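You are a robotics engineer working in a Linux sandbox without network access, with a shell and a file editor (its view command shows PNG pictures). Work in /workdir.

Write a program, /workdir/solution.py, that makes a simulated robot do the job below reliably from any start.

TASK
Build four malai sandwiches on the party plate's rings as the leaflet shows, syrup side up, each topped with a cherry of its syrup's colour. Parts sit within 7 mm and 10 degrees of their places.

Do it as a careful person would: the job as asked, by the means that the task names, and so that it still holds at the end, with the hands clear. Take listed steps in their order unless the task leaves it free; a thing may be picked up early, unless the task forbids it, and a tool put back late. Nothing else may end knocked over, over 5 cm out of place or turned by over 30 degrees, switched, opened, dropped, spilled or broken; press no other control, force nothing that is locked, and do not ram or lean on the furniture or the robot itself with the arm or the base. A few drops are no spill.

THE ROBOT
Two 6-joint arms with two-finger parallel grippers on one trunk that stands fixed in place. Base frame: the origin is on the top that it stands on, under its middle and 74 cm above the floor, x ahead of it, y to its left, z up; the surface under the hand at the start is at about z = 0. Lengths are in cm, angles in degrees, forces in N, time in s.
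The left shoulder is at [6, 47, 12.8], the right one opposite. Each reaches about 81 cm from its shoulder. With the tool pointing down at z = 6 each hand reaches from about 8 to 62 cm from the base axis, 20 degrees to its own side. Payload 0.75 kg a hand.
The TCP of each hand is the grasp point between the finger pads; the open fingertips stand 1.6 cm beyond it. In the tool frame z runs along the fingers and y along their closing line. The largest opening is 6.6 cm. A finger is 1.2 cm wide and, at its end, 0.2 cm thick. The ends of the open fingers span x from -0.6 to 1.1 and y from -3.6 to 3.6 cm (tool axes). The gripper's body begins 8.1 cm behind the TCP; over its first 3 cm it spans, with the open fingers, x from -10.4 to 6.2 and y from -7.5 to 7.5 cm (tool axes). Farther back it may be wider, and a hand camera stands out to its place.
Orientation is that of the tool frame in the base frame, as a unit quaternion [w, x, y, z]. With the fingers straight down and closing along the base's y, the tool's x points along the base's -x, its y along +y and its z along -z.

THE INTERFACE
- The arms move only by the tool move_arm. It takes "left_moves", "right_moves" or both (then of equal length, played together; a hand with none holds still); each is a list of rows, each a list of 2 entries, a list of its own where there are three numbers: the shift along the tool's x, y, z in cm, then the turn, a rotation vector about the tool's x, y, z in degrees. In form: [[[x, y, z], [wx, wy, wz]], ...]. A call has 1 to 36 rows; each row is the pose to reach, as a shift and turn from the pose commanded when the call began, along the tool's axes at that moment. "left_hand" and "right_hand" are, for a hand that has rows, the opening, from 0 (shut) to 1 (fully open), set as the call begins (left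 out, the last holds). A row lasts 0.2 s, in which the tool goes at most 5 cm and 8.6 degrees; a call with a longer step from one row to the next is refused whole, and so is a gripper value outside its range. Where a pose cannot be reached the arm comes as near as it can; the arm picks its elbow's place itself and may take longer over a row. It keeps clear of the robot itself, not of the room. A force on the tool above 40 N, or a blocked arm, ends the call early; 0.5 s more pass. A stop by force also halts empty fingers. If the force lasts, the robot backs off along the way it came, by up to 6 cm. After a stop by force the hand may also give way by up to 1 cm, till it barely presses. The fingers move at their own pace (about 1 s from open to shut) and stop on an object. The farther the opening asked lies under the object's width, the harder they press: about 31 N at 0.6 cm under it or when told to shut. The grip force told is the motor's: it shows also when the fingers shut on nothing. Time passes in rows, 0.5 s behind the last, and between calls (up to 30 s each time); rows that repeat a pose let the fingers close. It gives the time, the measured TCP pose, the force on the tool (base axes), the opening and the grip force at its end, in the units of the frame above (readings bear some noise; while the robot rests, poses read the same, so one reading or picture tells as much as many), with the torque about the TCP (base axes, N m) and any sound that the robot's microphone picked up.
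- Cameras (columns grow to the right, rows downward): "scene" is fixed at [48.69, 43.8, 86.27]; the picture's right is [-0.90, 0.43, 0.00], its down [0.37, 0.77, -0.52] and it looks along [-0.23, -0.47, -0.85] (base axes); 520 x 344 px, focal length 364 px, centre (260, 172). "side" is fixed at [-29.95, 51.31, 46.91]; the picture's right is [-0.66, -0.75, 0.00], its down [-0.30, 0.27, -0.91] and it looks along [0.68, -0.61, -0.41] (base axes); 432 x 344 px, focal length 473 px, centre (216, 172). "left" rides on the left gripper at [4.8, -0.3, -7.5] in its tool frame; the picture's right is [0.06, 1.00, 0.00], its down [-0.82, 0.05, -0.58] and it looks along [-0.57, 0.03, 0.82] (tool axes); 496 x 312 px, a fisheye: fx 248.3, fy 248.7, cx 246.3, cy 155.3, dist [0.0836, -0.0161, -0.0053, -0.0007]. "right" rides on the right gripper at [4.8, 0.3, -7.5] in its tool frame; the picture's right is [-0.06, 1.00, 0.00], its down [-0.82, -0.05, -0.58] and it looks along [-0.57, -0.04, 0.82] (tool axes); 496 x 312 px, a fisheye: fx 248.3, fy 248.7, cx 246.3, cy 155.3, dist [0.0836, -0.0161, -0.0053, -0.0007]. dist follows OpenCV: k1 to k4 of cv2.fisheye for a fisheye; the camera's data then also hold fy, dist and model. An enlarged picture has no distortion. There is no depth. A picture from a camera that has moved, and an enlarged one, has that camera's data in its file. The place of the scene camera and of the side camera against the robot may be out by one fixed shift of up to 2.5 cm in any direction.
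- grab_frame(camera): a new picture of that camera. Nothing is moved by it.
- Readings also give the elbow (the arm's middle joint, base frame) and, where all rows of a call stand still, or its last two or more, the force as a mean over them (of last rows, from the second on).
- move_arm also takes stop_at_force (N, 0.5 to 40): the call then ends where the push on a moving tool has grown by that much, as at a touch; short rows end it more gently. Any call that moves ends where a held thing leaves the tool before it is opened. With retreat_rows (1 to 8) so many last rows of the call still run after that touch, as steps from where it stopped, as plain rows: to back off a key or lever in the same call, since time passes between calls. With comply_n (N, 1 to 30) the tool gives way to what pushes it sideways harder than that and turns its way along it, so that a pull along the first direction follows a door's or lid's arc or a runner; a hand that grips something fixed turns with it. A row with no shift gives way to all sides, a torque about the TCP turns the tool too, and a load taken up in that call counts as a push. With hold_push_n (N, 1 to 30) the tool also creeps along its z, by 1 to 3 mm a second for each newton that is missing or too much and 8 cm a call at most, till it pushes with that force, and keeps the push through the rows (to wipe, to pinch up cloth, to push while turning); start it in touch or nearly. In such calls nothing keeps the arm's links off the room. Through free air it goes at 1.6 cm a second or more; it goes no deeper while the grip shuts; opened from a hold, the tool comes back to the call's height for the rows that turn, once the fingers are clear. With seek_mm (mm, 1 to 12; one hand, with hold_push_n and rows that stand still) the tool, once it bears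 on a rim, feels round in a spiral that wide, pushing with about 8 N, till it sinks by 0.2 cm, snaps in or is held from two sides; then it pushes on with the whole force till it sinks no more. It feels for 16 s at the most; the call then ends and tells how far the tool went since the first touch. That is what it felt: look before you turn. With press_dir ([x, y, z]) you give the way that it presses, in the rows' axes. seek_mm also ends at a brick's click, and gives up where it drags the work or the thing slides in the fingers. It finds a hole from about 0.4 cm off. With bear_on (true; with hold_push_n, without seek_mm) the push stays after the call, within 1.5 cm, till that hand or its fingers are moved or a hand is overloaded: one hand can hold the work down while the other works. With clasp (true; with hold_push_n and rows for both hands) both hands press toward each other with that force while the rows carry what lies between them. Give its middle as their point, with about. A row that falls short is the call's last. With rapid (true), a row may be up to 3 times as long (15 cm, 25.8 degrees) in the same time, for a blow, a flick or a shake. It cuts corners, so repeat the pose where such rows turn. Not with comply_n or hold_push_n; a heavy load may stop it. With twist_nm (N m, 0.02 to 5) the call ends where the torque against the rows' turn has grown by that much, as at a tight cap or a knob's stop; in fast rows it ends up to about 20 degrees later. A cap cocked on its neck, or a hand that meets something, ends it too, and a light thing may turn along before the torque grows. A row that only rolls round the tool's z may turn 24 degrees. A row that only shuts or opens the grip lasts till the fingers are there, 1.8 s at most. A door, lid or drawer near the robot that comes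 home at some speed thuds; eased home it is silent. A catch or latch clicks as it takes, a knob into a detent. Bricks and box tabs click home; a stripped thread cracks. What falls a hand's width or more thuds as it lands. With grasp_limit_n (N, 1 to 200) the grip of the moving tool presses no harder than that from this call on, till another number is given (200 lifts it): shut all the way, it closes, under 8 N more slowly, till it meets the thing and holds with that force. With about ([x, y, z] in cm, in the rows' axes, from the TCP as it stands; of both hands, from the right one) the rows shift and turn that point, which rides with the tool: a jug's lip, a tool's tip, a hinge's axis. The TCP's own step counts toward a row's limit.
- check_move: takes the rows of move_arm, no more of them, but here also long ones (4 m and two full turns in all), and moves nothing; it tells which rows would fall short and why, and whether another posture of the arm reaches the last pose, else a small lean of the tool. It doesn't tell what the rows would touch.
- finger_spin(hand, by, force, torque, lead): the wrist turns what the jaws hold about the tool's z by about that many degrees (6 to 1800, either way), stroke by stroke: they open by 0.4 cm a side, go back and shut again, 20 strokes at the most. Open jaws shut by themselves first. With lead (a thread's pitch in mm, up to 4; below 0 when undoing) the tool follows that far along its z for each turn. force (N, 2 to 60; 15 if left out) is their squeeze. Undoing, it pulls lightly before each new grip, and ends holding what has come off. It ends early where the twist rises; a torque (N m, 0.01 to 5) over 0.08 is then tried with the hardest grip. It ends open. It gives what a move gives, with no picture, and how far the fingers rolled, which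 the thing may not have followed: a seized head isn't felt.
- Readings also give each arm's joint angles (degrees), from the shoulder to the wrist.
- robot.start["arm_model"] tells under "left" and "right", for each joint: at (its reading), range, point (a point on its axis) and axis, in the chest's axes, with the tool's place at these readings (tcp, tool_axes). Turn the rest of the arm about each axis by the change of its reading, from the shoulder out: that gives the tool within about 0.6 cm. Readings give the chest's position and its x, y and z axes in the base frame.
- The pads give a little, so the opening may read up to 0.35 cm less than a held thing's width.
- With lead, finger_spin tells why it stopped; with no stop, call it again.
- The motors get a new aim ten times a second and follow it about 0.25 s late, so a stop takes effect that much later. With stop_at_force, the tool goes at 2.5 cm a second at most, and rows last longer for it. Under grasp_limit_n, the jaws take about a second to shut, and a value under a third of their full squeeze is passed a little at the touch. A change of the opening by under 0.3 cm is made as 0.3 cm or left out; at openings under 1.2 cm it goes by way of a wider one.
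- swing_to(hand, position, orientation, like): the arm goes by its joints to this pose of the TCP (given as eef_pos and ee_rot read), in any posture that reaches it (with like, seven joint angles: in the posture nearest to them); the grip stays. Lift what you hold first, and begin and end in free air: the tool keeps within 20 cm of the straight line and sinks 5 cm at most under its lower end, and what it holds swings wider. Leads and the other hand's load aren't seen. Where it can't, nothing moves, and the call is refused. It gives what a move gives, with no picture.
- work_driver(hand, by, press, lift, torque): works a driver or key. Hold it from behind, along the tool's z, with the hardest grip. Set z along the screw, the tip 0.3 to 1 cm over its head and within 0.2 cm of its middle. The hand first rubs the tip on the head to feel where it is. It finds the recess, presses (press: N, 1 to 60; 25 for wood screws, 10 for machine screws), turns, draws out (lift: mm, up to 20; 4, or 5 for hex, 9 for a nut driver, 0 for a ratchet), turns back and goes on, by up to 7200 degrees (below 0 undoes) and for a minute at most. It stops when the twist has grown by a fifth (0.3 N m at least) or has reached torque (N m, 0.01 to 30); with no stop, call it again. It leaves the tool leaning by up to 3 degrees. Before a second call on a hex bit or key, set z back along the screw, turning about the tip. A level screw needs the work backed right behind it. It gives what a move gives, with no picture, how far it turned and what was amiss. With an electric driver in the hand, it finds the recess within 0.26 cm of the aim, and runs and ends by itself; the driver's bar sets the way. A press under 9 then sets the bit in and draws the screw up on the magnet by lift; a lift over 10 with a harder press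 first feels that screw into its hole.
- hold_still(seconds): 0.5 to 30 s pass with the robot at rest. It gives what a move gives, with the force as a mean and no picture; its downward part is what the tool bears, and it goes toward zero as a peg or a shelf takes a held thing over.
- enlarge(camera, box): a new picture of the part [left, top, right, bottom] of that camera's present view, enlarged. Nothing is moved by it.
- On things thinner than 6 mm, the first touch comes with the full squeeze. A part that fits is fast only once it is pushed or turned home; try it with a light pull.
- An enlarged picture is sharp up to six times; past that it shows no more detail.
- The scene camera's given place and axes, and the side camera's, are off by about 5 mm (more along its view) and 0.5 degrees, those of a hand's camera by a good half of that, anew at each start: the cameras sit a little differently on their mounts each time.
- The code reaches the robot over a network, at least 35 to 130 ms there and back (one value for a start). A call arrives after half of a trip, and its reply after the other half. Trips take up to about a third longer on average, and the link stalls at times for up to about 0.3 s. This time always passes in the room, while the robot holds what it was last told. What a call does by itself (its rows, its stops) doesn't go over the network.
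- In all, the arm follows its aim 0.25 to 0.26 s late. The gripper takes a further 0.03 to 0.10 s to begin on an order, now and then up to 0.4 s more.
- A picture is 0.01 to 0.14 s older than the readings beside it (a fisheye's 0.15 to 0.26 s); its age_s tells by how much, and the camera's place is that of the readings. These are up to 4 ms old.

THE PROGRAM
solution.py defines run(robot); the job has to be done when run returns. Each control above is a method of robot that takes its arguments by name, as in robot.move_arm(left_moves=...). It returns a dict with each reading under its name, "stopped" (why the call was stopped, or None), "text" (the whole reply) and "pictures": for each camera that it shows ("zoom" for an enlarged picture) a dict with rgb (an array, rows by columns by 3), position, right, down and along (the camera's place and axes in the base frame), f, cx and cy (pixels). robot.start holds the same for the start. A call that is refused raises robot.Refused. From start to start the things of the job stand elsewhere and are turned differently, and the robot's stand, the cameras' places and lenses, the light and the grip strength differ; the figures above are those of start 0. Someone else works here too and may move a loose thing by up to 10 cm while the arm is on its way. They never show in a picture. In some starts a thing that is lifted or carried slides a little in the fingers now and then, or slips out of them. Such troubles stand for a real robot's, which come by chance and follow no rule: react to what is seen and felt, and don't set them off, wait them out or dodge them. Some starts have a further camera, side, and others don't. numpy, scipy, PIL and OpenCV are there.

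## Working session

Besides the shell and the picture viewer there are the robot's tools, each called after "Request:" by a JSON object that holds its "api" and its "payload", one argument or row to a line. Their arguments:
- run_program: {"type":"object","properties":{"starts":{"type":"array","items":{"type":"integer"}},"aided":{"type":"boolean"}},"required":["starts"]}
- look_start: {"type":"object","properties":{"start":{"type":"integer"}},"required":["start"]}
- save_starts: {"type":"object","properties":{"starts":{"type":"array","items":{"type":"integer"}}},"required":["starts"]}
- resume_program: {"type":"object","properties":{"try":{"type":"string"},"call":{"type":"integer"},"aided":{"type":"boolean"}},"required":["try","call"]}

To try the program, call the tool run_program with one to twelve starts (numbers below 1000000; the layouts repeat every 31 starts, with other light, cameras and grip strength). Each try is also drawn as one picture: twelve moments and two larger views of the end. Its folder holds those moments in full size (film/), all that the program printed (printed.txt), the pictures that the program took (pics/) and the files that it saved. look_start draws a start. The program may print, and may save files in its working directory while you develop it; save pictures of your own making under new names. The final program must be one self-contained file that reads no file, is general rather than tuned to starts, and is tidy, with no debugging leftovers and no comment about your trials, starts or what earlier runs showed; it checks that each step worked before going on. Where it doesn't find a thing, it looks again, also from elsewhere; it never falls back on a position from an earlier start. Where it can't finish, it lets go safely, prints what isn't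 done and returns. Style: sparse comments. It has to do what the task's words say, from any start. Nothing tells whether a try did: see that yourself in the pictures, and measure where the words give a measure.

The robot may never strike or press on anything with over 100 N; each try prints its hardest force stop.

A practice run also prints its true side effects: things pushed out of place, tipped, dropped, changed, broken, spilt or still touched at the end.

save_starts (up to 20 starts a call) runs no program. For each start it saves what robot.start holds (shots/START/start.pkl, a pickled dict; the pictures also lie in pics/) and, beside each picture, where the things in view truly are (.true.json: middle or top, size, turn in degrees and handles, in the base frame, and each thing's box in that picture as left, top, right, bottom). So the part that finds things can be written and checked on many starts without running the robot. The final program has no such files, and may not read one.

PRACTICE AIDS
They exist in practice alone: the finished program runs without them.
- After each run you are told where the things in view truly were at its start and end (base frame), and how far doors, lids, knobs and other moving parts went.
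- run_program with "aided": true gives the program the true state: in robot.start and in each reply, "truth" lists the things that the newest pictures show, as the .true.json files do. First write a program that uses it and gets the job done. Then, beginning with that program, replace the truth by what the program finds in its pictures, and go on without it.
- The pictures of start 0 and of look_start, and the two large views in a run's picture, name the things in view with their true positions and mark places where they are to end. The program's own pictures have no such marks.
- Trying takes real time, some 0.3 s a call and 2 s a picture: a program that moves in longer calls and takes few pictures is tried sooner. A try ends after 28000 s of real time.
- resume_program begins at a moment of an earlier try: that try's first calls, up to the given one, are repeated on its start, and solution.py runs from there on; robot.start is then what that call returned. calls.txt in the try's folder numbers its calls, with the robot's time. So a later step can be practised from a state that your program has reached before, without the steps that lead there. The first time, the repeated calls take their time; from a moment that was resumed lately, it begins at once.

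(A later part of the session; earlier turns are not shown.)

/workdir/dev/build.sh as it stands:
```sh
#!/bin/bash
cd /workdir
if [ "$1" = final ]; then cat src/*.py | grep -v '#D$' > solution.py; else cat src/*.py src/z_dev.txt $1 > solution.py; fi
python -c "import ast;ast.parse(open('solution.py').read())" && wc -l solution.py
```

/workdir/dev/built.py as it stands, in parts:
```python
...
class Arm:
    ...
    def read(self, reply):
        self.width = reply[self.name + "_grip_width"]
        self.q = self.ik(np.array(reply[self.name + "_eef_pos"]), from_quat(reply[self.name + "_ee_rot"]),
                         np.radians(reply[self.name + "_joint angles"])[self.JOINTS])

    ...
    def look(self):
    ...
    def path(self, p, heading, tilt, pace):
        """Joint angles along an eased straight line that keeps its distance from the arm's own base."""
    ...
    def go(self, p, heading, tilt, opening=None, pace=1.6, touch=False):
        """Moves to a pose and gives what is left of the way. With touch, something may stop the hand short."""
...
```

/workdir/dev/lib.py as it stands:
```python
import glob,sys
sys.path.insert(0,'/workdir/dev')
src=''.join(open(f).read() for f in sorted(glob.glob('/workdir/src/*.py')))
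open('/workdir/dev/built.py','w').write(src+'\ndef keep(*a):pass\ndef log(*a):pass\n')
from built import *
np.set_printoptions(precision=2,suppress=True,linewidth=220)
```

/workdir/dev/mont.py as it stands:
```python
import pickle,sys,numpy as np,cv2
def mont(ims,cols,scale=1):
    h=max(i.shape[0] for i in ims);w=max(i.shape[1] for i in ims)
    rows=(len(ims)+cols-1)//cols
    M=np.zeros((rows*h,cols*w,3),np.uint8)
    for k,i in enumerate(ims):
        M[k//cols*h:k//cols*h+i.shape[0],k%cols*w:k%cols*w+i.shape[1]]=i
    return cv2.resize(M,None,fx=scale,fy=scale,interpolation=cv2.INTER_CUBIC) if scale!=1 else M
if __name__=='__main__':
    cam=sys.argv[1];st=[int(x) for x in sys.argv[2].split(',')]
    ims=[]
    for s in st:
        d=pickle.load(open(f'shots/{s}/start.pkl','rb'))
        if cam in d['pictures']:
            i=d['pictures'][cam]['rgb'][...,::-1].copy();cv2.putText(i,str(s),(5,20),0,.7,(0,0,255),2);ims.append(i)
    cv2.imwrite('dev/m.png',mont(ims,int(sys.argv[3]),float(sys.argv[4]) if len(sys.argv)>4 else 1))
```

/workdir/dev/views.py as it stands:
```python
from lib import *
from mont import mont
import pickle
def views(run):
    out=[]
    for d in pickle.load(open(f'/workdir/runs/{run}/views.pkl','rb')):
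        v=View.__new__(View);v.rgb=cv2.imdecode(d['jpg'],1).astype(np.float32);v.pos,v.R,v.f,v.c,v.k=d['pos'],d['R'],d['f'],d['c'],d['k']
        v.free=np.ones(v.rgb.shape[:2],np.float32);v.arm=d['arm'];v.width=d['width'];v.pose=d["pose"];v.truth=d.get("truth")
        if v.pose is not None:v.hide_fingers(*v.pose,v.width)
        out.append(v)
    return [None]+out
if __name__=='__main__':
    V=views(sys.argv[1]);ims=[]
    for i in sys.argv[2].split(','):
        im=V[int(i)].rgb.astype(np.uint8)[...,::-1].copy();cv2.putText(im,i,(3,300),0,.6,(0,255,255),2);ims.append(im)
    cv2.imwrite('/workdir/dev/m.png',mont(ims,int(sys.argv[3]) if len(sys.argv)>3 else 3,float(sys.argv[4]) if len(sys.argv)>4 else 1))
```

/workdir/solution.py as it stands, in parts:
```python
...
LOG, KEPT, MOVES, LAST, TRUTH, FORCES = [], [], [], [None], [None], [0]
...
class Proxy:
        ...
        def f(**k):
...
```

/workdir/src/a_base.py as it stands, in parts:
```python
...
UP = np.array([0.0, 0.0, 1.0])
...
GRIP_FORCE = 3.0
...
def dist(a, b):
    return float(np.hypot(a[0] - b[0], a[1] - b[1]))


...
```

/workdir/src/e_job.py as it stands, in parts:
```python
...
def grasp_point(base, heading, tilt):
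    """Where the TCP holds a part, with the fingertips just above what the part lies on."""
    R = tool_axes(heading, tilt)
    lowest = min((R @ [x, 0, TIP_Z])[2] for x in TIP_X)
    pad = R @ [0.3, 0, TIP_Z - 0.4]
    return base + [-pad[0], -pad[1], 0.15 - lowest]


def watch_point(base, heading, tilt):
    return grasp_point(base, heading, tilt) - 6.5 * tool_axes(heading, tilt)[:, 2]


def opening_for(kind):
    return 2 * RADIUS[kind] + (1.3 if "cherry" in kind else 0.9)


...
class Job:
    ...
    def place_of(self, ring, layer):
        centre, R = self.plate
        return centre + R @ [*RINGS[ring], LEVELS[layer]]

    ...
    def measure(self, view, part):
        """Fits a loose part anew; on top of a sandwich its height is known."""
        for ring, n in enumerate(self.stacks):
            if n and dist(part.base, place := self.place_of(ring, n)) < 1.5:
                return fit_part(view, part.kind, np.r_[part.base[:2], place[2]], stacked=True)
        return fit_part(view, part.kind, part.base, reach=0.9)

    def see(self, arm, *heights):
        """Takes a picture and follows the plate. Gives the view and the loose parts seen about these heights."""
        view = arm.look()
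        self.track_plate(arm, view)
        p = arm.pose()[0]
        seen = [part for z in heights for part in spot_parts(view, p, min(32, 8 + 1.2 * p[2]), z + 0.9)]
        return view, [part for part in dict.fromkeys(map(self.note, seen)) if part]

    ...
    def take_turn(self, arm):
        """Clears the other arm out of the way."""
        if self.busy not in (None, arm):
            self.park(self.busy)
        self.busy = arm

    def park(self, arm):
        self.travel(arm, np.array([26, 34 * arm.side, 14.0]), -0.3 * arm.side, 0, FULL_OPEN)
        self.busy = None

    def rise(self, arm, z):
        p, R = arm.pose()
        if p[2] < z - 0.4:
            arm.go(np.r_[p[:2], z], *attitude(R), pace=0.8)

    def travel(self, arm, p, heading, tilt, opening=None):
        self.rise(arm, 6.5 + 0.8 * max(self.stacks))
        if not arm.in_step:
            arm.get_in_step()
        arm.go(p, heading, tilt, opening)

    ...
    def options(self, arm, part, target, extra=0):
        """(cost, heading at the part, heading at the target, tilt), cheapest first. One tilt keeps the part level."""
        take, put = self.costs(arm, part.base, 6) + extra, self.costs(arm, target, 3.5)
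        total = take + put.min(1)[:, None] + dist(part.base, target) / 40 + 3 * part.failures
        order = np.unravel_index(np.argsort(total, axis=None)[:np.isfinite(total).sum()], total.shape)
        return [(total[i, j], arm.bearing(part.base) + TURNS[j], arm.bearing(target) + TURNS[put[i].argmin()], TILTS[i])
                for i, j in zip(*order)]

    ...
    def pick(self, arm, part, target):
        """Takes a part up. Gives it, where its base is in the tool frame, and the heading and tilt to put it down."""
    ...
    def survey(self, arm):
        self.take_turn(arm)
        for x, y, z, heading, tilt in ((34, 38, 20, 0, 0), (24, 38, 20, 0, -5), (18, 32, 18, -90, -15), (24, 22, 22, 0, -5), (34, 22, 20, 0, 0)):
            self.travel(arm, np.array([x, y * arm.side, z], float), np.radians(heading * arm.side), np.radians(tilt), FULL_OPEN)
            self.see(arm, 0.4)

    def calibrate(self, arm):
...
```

```bash
cd /workdir && cat > dev/probe2.txt <<'EOF'

def run(robot):
    job = Job(robot)
    for arm in job.arms: job.see(arm); job.park(arm)
    for arm in job.arms[::-1]: job.survey(arm); job.calibrate(arm)
    def call(arm, w, limit=3, rows=1):
        r = robot.move_arm(**{arm.name + '_moves': [[[0, 0, 0], [0, 0, 0]]] * rows, arm.name + '_hand': w / 6.6, 'grasp_limit_n': limit})
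        arm.read(r); t = r['clock'] - T[0]; T[0] = r['clock']
        return '%.2f/%.1f(%.1f)' % (arm.width, r[arm.name + '_grip_force'], t)
    T = [0]
    for arm, kind in ((job.arms[0], 'red'), (job.arms[1], 'cheese'), (job.arms[1], 'bread')):
        part = min((p for p in job.loose if p.kind == kind), key=lambda p: dist(p.base, [33, 30 * arm.side]))
        job.take_turn(arm)
        job.pick(arm, part, job.place_of(2, 0))
        o = opening_for(kind); print(kind, part.base)
        for name, seq, limit in (('shut3', [0] * 3, 3), ('shut1', [0] * 3, 1), ('5.2', [5.2, 5.2, 0, 0], 3), ('5.0', [5.0, 5.0, 0, 0], 3), ('4.9', [4.9, 4.9, 0, 0], 3), ('4.8', [4.8, 4.8, 0, 0], 3), ('4.6', [4.6, 4.6, 0], 3)):
            call(arm, o); call(arm, o)
            print(' ', name, *[call(arm, w, limit) for w in seq])
        if kind != 'bread':
            print('  full', call(arm, 0, 200), call(arm, 0, 200))
        call(arm, o); call(arm, o); job.rise(arm, 8); arm.look()
    job.park(arm)
EOF
dev/build.sh dev/probe2.txt; awk -F'[][]' '$2>=58 && $2<=64' runs/011_start30/log.txt | cut -c1-170;  awk -F'[][]' '$2>=86 && $2<=92' runs/011_start1/log.txt | cut -c1-150; grep -A22 '!!' runs/011_start1/log.txt | grep -E "eef|elbow|joint"; grep -A22 '!!' runs/011_start16/log.txt | grep -E "eef|elbow|joint"
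```

```text
1091 solution.py
[58]   check cheese 2 [-0.08 -0.28  0.  ] 0.92 True Trel [-0.1  -0.1   0.03] TRUE off [ 0.02 -0.18  1.65] plate [32.9 -6.5] -91.0
[59]   check cheese 3 [-0.01 -0.05  0.  ] 0.95 True Trel [-0.1  -0.06  0.02] TRUE off [0.08 0.02 1.65] plate [32.9 -6.5] -91.0
[59] MOVE left bread [41.94 17.98  0.4 ] to 3 True
[60]   hover left [-38.89  20.  ] ('bread', array([41.99, 18.03,  0.35]))
[61]   low [-33.81  20.  ] crowd 0.00 [41.95 18.    0.32] [-0.05 -0.03 -0.04] 0.98 Tabs [-0.75 -0.2  -0.08]
[61]    FORCE left 11.3 4.69 0.0
[61]   grip [-0.03  0.05 -0.07] 4.51 5.4
[62] blocked the part left the fingers
[63]   around [ 27.92 -11.02   0.  ] [('bread', array([ 27.98, -10.93,   2.7 ])), ('red cherry', array([ 38.29, -27.04,   0.4 ])), ('green cherry', array([ 29.18, -27.02,
[63] MOVE right bread [ 27.98 -10.93   2.7 ] to 3 True
[64]   hover right [58.63 10.  ] ('bread', array([ 28.56, -10.82,   2.73]))
[86]   check red cherry 3 [-0.   -0.07 -0.  ] 0.81 True Trel [-0.01  0.04  0.01] TRUE off [-0.07 -0.04  3.7 ] plate [30.  -7.1] -88.0
[86] MOVE right green cherry [ 29.21 -27.78   0.4 ] to 1 True
[87]   hover right [39.63 10.  ] ('green cherry', array([ 29.24, -27.92,   0.4 ]))
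[88]   low [39.4 10. ] crowd 0.00 [ 29.32 -27.88   0.07] [ 0.08  0.04 -0.33] 1.00 T?
[88]   grip [-0.05  0.01 -0.18] 2.64 1.8
[89]   around [ 29.32 -27.88   0.07] [('green cherry', array([ 29.32, -27.88,   0.07]))]
[89] MOVE right green cherry [ 29.32 -27.88   0.07] to 1 True
[90]   hover right [39.36 10.  ] ('green cherry', array([ 29.15, -27.76,   0.4 ]))
[91]   low [69.74 10.  ] crowd 0.00 [ 29.24 -27.65   0.09] [ 0.09  0.12 -0.31] 0.95 T?
[91]   grip [ 0.07  0.14 -0.11] 3.07 2.4
[92]   around [ 29.24 -27.65   0.09] [('green cherry', array([ 29.24, -27.65,   0.09]))]
[92] MOVE right green cherry [ 29.24 -27.65   0.09] to 1 True
left_eef_pos: [26.17, 33.84, 14.25]
left_joint angles: [33.4, -20.8, 0.0, 127.8, -0.3, 71.7, 17.5]
left_elbow: [1.71, 49.79, 42.98]
right_eef_pos: [13.28, -41.55, 17.98]
left_eef_pos: [25.52, 33.73, 14.1]
left_joint angles: [32.9, -20.7, 0.0, 127.9, 1.6, 72.8, 15.8]
left_elbow: [1.78, 49.71, 43.0]
right_eef_pos: [12.88, -42.98, 17.72]
```

Request:
{"api": "run_program", "payload": {
  "starts": [62],
  "aided": true
}}

```text
start 62: the program crashed; ended at 87 s after 46 calls; force stops 0; side effects: ms left is still touched; ms syrup0 is still touched; picture: runs/012_start62/film.png
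truly, at the start (base frame, cm): party plate middle [31.4, -8.2, 0.9], turned -3.0 degrees; red syrup round middle [25.7, 28.8, 1.0], turned -90.0 degrees; malai cheese disc middle [24.3, -35.9, 0.9], turned -101.0 degrees; small white bread round middle [42.7, 28.8, 1.0], turned -90.0 degrees; red candied cherry middle [29.2, 13.2, 1.2], turned -90.0 degrees; green syrup round middle [34.2, 28.8, 1.0], turned -90.0 degrees; malai cheese disc middle [34.2, -42.8, 0.9], turned -90.0 degrees; small white bread round middle [42.7, 20.2, 1.0], turned -90.0 degrees; green candied cherry middle [38.2, 13.2, 1.2], turned -90.0 degrees; red syrup round middle [34.2, 20.2, 1.0], turned -90.0 degrees; malai cheese disc middle [34.2, -34.2, 0.9], turned -90.0 degrees; small white bread round middle [42.7, -42.8, 1.0], turned -90.0 degrees; red candied cherry middle [38.2, -27.2, 1.2], turned -90.0 degrees; green syrup round middle [25.7, 20.2, 1.0], turned -90.0 degrees; malai cheese disc middle [14.2, -30.5, 0.5], turned -55.0 degrees; small white bread round middle [42.7, -34.2, 1.0], turned -90.0 degrees
truly, at the end (base frame, cm): party plate middle [31.4, -8.2, 0.9], turned -3.0 degrees; red syrup round middle [25.7, 28.8, 1.0], turned -90.0 degrees; malai cheese disc middle [24.3, -35.9, 0.9], turned -101.0 degrees; small white bread round middle [42.7, 28.8, 1.0], turned -90.0 degrees; red candied cherry middle [29.2, 13.2, 1.2], turned -90.0 degrees; green syrup round middle [34.2, 28.8, 1.0], turned -90.0 degrees; malai cheese disc middle [34.2, -42.8, 0.9], turned -90.0 degrees; small white bread round middle [42.7, 20.2, 1.0], turned -90.0 degrees; green candied cherry middle [38.2, 13.2, 1.2], turned -90.0 degrees; red syrup round middle [34.2, 20.2, 1.0],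 turned -90.0 degrees; malai cheese disc middle [34.2, -34.2, 0.9], turned -90.0 degrees; small white bread round middle [42.7, -42.8, 1.0], turned -90.0 degrees; red candied cherry middle [38.2, -27.2, 1.2], turned -90.0 degrees; green syrup round middle [25.7, 20.2, 1.0], turned -90.0 degrees; malai cheese disc middle [14.2, -30.5, 0.5], turned -55.0 degrees; small white bread round middle [42.7, -34.2, 1.0], turned -90.0 degrees
Traceback (most recent call last):
  File "solution.py", line 1083, in run
    job.pick(arm, part, job.place_of(2, 0))
    ~~~~~~~~^^^^^^^^^^^^^^^^^^^^^^^^^^^^^^^
  File "solution.py", line 870, in pick
    log("  grip", left, arm.width, LAST[0][arm.name + "_grip_force"])  #D
                                   ~~~~~~~^^^^^^^^^^^^^^^^^^^^^^^^^^
TypeError: 'NoneType' object is not subscriptable
```

```bash
cd /workdir && sed -i 's/^    job = Job(robot)$/    robot = Proxy(robot); job = Job(robot)/' dev/probe2.txt && dev/build.sh dev/probe2.txt
```

```text
1091 solution.py
```

Request:
{"api": "run_program", "payload": {
  "starts": [62],
  "aided": true
}}

```text
start 62: the program ran to its end; ended at 264 s after 197 calls; force stops 0; side effects: ms syrup0 broken; picture: runs/013_start62/film.png
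truly, at the start (base frame, cm): party plate middle [31.4, -8.2, 0.9], turned -3.0 degrees; red syrup round middle [25.7, 28.8, 1.0], turned -90.0 degrees; malai cheese disc middle [24.3, -35.9, 0.9], turned -101.0 degrees; small white bread round middle [42.7, 28.8, 1.0], turned -90.0 degrees; red candied cherry middle [29.2, 13.2, 1.2], turned -90.0 degrees; green syrup round middle [34.2, 28.8, 1.0], turned -90.0 degrees; malai cheese disc middle [34.2, -42.8, 0.9], turned -90.0 degrees; small white bread round middle [42.7, 20.2, 1.0], turned -90.0 degrees; green candied cherry middle [38.2, 13.2, 1.2], turned -90.0 degrees; red syrup round middle [34.2, 20.2, 1.0], turned -90.0 degrees; malai cheese disc middle [34.2, -34.2, 0.9], turned -90.0 degrees; small white bread round middle [42.7, -42.8, 1.0], turned -90.0 degrees; red candied cherry middle [38.2, -27.2, 1.2], turned -90.0 degrees; green syrup round middle [25.7, 20.2, 1.0], turned -90.0 degrees; malai cheese disc middle [14.2, -30.5, 0.5], turned -55.0 degrees; small white bread round middle [42.7, -34.2, 1.0], turned -90.0 degrees
truly, at the end (base frame, cm): party plate middle [31.4, -8.2, 0.9], turned -3.0 degrees; red syrup round middle [25.8, 28.4, 1.0], turned -99.0 degrees; malai cheese disc middle [24.4, -35.7, 0.9], turned -103.0 degrees; small white bread round middle [41.8, 28.2, 1.0], turned -89.0 degrees; red candied cherry middle [28.6, 12.3, 1.2], turned -89.0 degrees; green syrup round middle [33.3, 28.0, 1.0], turned -89.0 degrees; malai cheese disc middle [34.1, -42.9, 0.9], turned -92.0 degrees; small white bread round middle [42.0, 19.6, 1.0], turned -89.0 degrees; green candied cherry middle [37.6, 12.5, 1.2], turned -89.0 degrees; red syrup round middle [33.5, 19.4, 1.0],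 turned -89.0 degrees; malai cheese disc middle [34.4, -34.5, 0.9], turned -94.0 degrees; small white bread round middle [42.6, -43.1, 1.0], turned -92.0 degrees; red candied cherry middle [38.5, -27.4, 1.2], turned -92.0 degrees; green syrup round middle [25.0, 19.2, 1.0], turned -89.0 degrees; malai cheese disc middle [14.2, -30.5, 0.5], turned -55.0 degrees; small white bread round middle [43.0, -33.6, 1.0], turned -81.0 degrees
red [25.25 29.08  0.41]
  shut3 5.13/2.5(1.4) 4.97/2.2(1.3) 4.97/2.0(0.8)
  shut1 5.32/1.0(6.1) 5.32/0.4(0.8) 4.91/2.0(1.4)
  5.2 5.21/2.1(1.4) 5.16/0.2(1.1) 4.83/1.5(1.3) 4.78/2.9(0.8)
  5.0 5.02/1.4(1.6) 5.02/1.4(0.8) 4.97/1.7(1.3) 4.97/1.3(0.8)
  4.9 4.94/9.0(2.2) 4.91/1.3(0.5) 4.89/1.6(1.3) 4.89/2.5(0.8)
  4.8 4.75/0.1(2.6) 4.83/1.7(0.6) 4.48/12.2(1.5) 4.51/3.7(1.3)
  4.6 4.94/2.0(1.6) 4.54/1.0(1.3) 4.29/11.9(1.7)
  full 2.94/28.6(1.3) 2.38/26.7(0.8)
cheese [ 33.81 -34.22   0.42]
  shut3 4.97/1.8(1.8) 4.97/2.3(0.8) 4.97/2.1(0.8)
  shut1 5.27/1.6(5.6) 5.27/0.9(0.8) 5.27/1.4(0.8)
  5.2 5.21/1.6(1.0) 5.21/1.6(0.8) 4.94/4.1(1.0) 4.94/4.4(0.8)
  5.0 5.02/2.0(1.4) 4.97/1.4(0.8) 4.94/2.7(1.2) 4.94/2.3(0.8)
  4.9 4.97/2.7(1.2) 4.97/2.8(0.8) 4.97/2.6(0.8) 4.97/2.5(0.8)
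  4.8 4.91/3.6(2.1) 4.91/2.8(0.8) 4.91/3.2(0.8) 4.91/3.4(0.8)
  4.6 4.91/4.0(1.9) 4.91/3.4(1.0) 4.91/3.9(0.8)
  full 4.78/28.0(0.8) 4.78/28.3(0.8)
bread [ 42.12 -33.83   0.32]
  shut3 5.08/2.2(1.4) 5.05/2.4(0.8) 5.05/2.2(0.8)
  shut1 4.75/12.8(2.1) 4.51/3.4(1.3) 4.56/3.5(0.9)
  5.2 5.24/2.3(1.1) 5.24/2.0(0.9) 5.24/2.2(0.8) 5.24/1.8(0.7)
  5.0 5.16/2.2(1.4) 5.16/2.0(0.7) 5.16/1.9(0.9) 5.16/1.9(0.8)
  4.9 5.16/2.4(1.8) 5.13/1.6(0.8) 5.13/2.0(0.8) 5.13/2.2(0.8)
  4.8 5.21/2.5(1.6) 5.21/2.1(0.8) 5.21/2.4(0.8) 5.21/2.2(0.8)
  4.6 4.97/5.3(2.3) 4.67/2.3(1.5) 4.67/2.2(0.8)
```

```bash
cd /workdir && cat > dev/probe3.txt <<'EOF'

def run(robot):
    global GRIP_FORCE
    robot = Proxy(robot); job = Job(robot)
    for arm in job.arms: job.see(arm); job.park(arm)
    for arm in job.arms[::-1]: job.survey(arm); job.calibrate(arm)
    def call(arm, w, limit=3, rows=1):
        r = robot.move_arm(**{arm.name + '_moves': [[[0, 0, 0], [0, 0, 0]]] * rows, arm.name + '_hand': w / 6.6, 'grasp_limit_n': limit})
        arm.read(r); return arm.width, r[arm.name + '_grip_force']
    def wait(arm):
        r = robot.hold_still(seconds=0.5); arm.read(r); return arm.width, r[arm.name + '_grip_force']
    parts = sorted([p for p in job.loose if p.kind in ('red', 'green', 'bread')], key=lambda p: (-np.sign(p.base[1]), p.base[0]))
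    for part, (goal, limit) in zip(parts, ((0, 2), (0, 4), (0, 5.5), (5.0, 200), (4.9, 200), (0, 3), (0, 4.5), (5.0, 200))):
        arm = job.arms[int(part.base[1] < 0)]; job.take_turn(arm)
        _, h, _, t = job.options(arm, part, job.place_of(2, 0))[0]
        job.travel(arm, watch_point(part.base, h, t), h, t, 6.6); job.see(arm, 0.4)
        arm.go(grasp_point(part.base, h, t) + UP * 2.4, h, t, 6.3); v, _ = job.see(arm); b, _ = job.measure(v, part)
        arm.go(grasp_point(b, h, t) + UP * 0.2, h, t, pace=.6)
        out = []
        for i in range(6):
            S = [call(arm, goal, limit), wait(arm), wait(arm), wait(arm)]
            out.append('%.2f>%.2f/%.1f>%.1f' % (S[0][0], S[-1][0], max(s[1] for s in S), S[-1][1]))
            call(arm, 6.3, 3); wait(arm)
        print(part.kind, goal, limit, *out)
        arm.go(grasp_point(b, h, t) + UP * 2.4, h, t); arm.look()
    job.park(arm)
    pickle.dump([dict(arm=n, width=w, pose=p, pos=v.pos, R=v.R, f=v.f, c=v.c, k=v.k, truth=t, jpg=cv2.imencode('.png', v.rgb.astype(np.uint8))[1]) for n, w, p, v, t in KEPT], open('views.pkl', 'wb'))
EOF
dev/build.sh dev/probe3.txt
```

```text
1096 solution.py
```

Request:
{"api": "run_program", "payload": {
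  "starts": [30],
  "aided": true
}}

```text
start 30: the program crashed; ended at 326 s after 259 calls; force stops 0; side effects: none; picture: runs/014_start30/film.png
truly, at the start (base frame, cm): party plate middle [33.0, -6.5, 0.9], turned -91.0 degrees; red syrup round middle [25.7, 26.8, 1.0], turned -90.0 degrees; malai cheese disc middle [25.7, -42.8, 0.9], turned -90.0 degrees; small white bread round middle [42.7, 26.8, 1.0], turned -90.0 degrees; red candied cherry middle [29.2, 11.2, 1.2], turned -90.0 degrees; green syrup round middle [34.2, 26.8, 1.0], turned -90.0 degrees; malai cheese disc middle [34.2, -42.8, 0.9], turned -90.0 degrees; small white bread round middle [42.7, 18.2, 1.0], turned -90.0 degrees; green candied cherry middle [38.2, 11.2, 1.2], turned -90.0 degrees; red syrup round middle [34.2, 18.2, 1.0], turned -90.0 degrees; malai cheese disc middle [34.2, -34.2, 0.9], turned -90.0 degrees; small white bread round middle [42.7, -42.8, 1.0], turned -90.0 degrees; red candied cherry middle [38.2, -27.2, 1.2], turned -90.0 degrees; green syrup round middle [25.7, 18.2, 1.0], turned -90.0 degrees; malai cheese disc middle [17.4, -36.4, 0.5], turned 129.0 degrees; small white bread round middle [42.7, -34.2, 1.0], turned -90.0 degrees
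truly, at the end (base frame, cm): party plate middle [33.0, -6.5, 0.9], turned -91.0 degrees; red syrup round middle [25.5, 27.1, 1.0], turned -81.0 degrees; malai cheese disc middle [25.7, -42.8, 0.9], turned -90.0 degrees; small white bread round middle [43.0, 26.8, 1.0], turned -86.0 degrees; red candied cherry middle [29.2, 11.2, 1.2], turned -90.0 degrees; green syrup round middle [34.5, 26.8, 1.0], turned -93.0 degrees; malai cheese disc middle [34.2, -42.8, 0.9], turned -90.0 degrees; small white bread round middle [42.7, 18.2, 1.0], turned -90.0 degrees; green candied cherry middle [38.2, 11.2, 1.2], turned -90.0 degrees; red syrup round middle [34.6, 18.0, 1.0], turned -80.0 degrees; malai cheese disc middle [34.2, -34.2, 0.9], turned -90.0 degrees; small white bread round middle [42.7, -42.8, 1.0], turned -90.0 degrees; red candied cherry middle [38.2, -27.2, 1.2], turned -90.0 degrees; green syrup round middle [25.8, 18.1, 1.0], turned -90.0 degrees; malai cheese disc middle [17.4, -36.4, 0.5], turned 129.0 degrees; small white bread round middle [42.7, -34.2, 1.0], turned -90.0 degrees
green 0 2 4.73>4.73/7.3>2.7 5.06>4.64/4.9>3.4 5.06>4.47/11.2>4.3 5.04>4.62/14.1>3.6 5.04>4.60/15.1>3.2 5.15>4.80/2.3>2.3
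red 0 4 5.02>4.47/7.9>6.0 5.02>4.62/8.8>3.2 4.97>4.55/8.9>4.0 4.86>4.73/2.5>2.4 4.95>4.80/8.7>1.7 4.88>4.64/7.9>3.1
green 0 5.5 4.80>4.69/3.4>3.2 4.73>4.64/3.4>3.4 4.75>4.64/3.6>3.3 4.77>4.64/3.6>3.4 4.77>4.66/4.1>3.1 4.95>4.66/6.8>3.2
red 5.0 200 4.95>5.02/1.4>0.6 4.97>5.04/1.3>1.0 4.51>5.04/1.3>0.8 4.91>4.88/2.0>1.8 4.97>4.95/2.6>0.9 4.71>5.02/1.4>1.2
bread 4.9 200 4.97>4.91/1.3>1.1 4.64>4.91/2.5>1.0 4.84>4.91/1.8>1.8 4.95>4.88/11.8>0.8 4.77>4.75/2.4>2.0 4.93>4.91/1.6>1.6
Traceback (most recent call last):
  File "solution.py", line 1094, in run
    arm.go(grasp_point(b, h, t) + UP * 2.4, h, t); arm.look()
    ~~~~~~^^^^^^^^^^^^^^^^^^^^^^^^^^^^^^^^^^^^^^^
  File "solution.py", line 596, in go
    raise Blocked("the hand does not arrive")
<run_path>.Blocked: the hand does not arrive
```

```bash
cd /workdir && ls runs/014_start30/film runs/014_start30/pics | tail -22 | tr '\n' ' '; tail -6 runs/014_start30/calls.txt; python - <<'EOF'
import cv2,glob
f=sorted(glob.glob('/workdir/runs/014_start30/film/*'))
im=cv2.imread('/workdir/runs/014_start30/film.png');print(im.shape)
cv2.imwrite('/workdir/dev/m.png',im[400:])
EOF
```

```text
104_left.json 104_left.png 107_left.json 107_left.png 151_left.json 151_left.png 154_left.json 154_left.png 157_left.json 157_left.png 200_left.json 200_left.png 203_left.json 203_left.png 205_left.json 205_left.png 247_left.json 247_left.png 250_left.json 250_left.png 253_left.json 253_left.png 254 319.3 s hold_still
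255 320.3 s move_arm
256 321.4 s hold_still
257 322.8 s move_arm
258 324.2 s move_arm
259 325.6 s move_arm
(1000, 1280, 3)
```

View /workdir/dev/m.png

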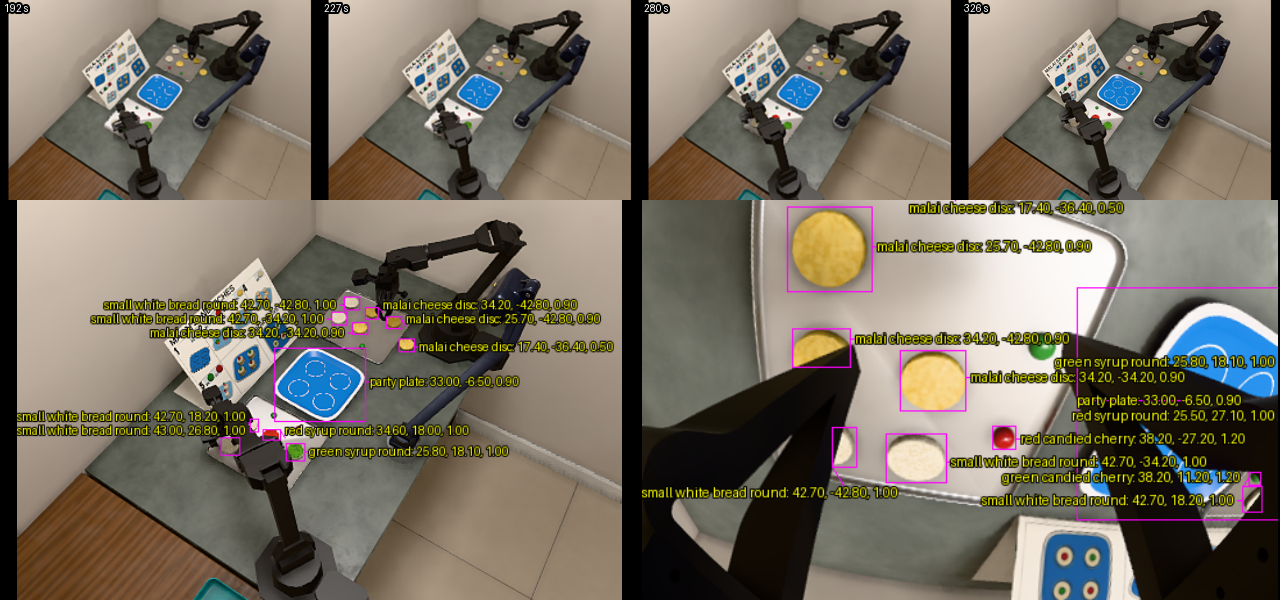

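```bash
cd /workdir && python - <<'EOF'
import sys;sys.path.insert(0,'dev')
from views import *
ims=[]
for run,idx in (('011_start28',(21,74,77,82,107,108)),('011_start13',(42,43,64,121)),('011_start16',(43,60))):
    V=views(run)
    for i in idx:
        im=V[i].rgb.astype(np.uint8)[...,::-1].copy();cv2.putText(im,run[-2:]+':%d'%i,(3,300),0,.7,(0,255,255),2);ims.append(im)
cv2.imwrite('dev/m.png',mont(ims,4,.8))
EOF
grep -h "check cheese" runs/011_start1[36]/log.txt | cut -c1-130 | head -14; python dev/e1.py 011_start1 011_start13 011_start16 011_start28 011_start30
```

```text
[42]   check cheese 2 [-0.08 -0.18 -0.  ] 1.00 True Trel [ 0.02  0.03 -0.04] TRUE off [-0.08 -0.18  1.65] plate [29.8 -5.3] 179.0
[47]   check cheese 2 [-0.04  0.27  0.  ] 1.00 True Trel [-0.    0.01  0.02] TRUE off [-0.08  0.22  1.65] plate [29.8 -5.3] 179.0
[51]   check cheese 0 [ 0.   -0.15  0.  ] 0.91 True Trel [ 0.02 -0.17  0.01] TRUE off [ 0.02 -0.02  1.65] plate [29.8 -5.3] 179.0
[56]   check cheese 0 [-0.21  0.24  0.  ] 1.00 True Trel [0.02 0.11 0.02] TRUE off [-0.28  0.18  1.65] plate [29.8 -5.3] 179.0
[60]   check cheese 1 [-0.03 -0.08  0.  ] 0.83 True Trel [-0.07 -0.1   0.05] TRUE off [-0.02 -0.02  1.65] plate [29.8 -5.3] 179.0
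[64]   check cheese 3 [-0.08 -0.03 -0.  ] 1.00 True Trel [-0.11  0.    0.02] TRUE off [-0.02  0.02  1.65] plate [29.8 -5.3] 179.0
[73]   check cheese 3 [-0.07 -0.07  0.  ] 0.95 True Trel [-0.11  0.07  0.01] TRUE off [-0.02 -0.08  1.65] plate [29.8 -5.3] 179.0
[78]   check cheese 3 [-0.07  0.02  0.  ] 0.89 True Trel [-0.1   0.05  0.02] TRUE off [-0.02  0.02  1.65] plate [29.8 -5.3] 179.0
[83]   check cheese 3 [ 0.   -0.01  0.  ] 0.84 True Trel [-0.13  0.02  0.01] TRUE off [0.08 0.02 1.65] plate [29.8 -5.3] 179.0
[84]   check cheese 0 [-0.23  0.1  -0.  ] 1.00 True Trel [ 0.1  -0.14  0.02] TRUE off [-0.28  0.18  1.65] plate [29.8 -5.3] 179.0
[85]   check cheese 1 [-0.03 -0.07  0.  ] 0.86 True Trel [-0.06 -0.09  0.02] TRUE off [-0.02 -0.02  1.65] plate [29.8 -5.3] 179.0
[86]   check cheese 2 [-0.05  0.19 -0.  ] 1.00 True Trel [ 0.06  0.01 -0.  ] TRUE off [-0.08  0.22  1.65] plate [29.8 -5.3] 179.0
[88]   check cheese 3 [-0.   -0.03  0.  ] 0.89 True Trel [-0.14  0.01  0.01] TRUE off [0.08 0.02 1.65] plate [29.8 -5.3] 179.0
[115]   check cheese 2 [-0.1   0.27  0.  ] 1.00 True Trel [0.04 0.01 0.01] TRUE off [-0.18  0.22  1.65] plate [29.8 -5.3] 179.0
('bread', False) 83 mean [0.1 0.  0. ] sd [0.15 0.13 0.  ] max [0.57 0.44 0.01] ag [0.42 0.57 0.9 ] worst 103.0 123.0
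('bread', np.True_) 17 mean [ 0.09  0.01 -0.05] sd [0.04 0.06 0.05] max [0.17 0.17 0.13] ag [0.58 0.63 0.67] worst 102.0 82.0
('cheese', False) 263 mean [-0.06 -0.01 -0.  ] sd [0.07 0.07 0.  ] max [0.6  0.67 0.  ] ag [0.21 0.84 0.94] worst 97.0 104.0
('cheese', np.True_) 39 mean [-0.04 -0.    0.09] sd [0.05 0.05 0.06] max [0.15 0.14 0.21] ag [0.69 0.73 0.73] worst 42.0 41.0
('cherry', False) 31 mean [ 0.06 -0.01 -0.  ] sd [0.07 0.05 0.  ] max [0.21 0.08 0.01] ag [0.53 0.89 1.  ] worst 86.0 183.0
('cherry', np.True_) 13 mean [ 0.03 -0.03 -0.02] sd [0.05 0.05 0.09] max [0.14 0.11 0.3 ] ag [0.55 0.55 0.58] worst 81.0 174.0
('syrup', False) 69 mean [ 0.05  0.01 -0.  ] sd [0.05 0.04 0.  ] max [0.17 0.12 0.01] ag [0.66 0.84 0.94] worst 42.0 46.0
('syrup', np.True_) 20 mean [-0.09  0.01  0.14] sd [0.07 0.05 0.07] max [0.23 0.1  0.3 ] ag [0.67 0.7  0.73] worst 29.0 21.0
```

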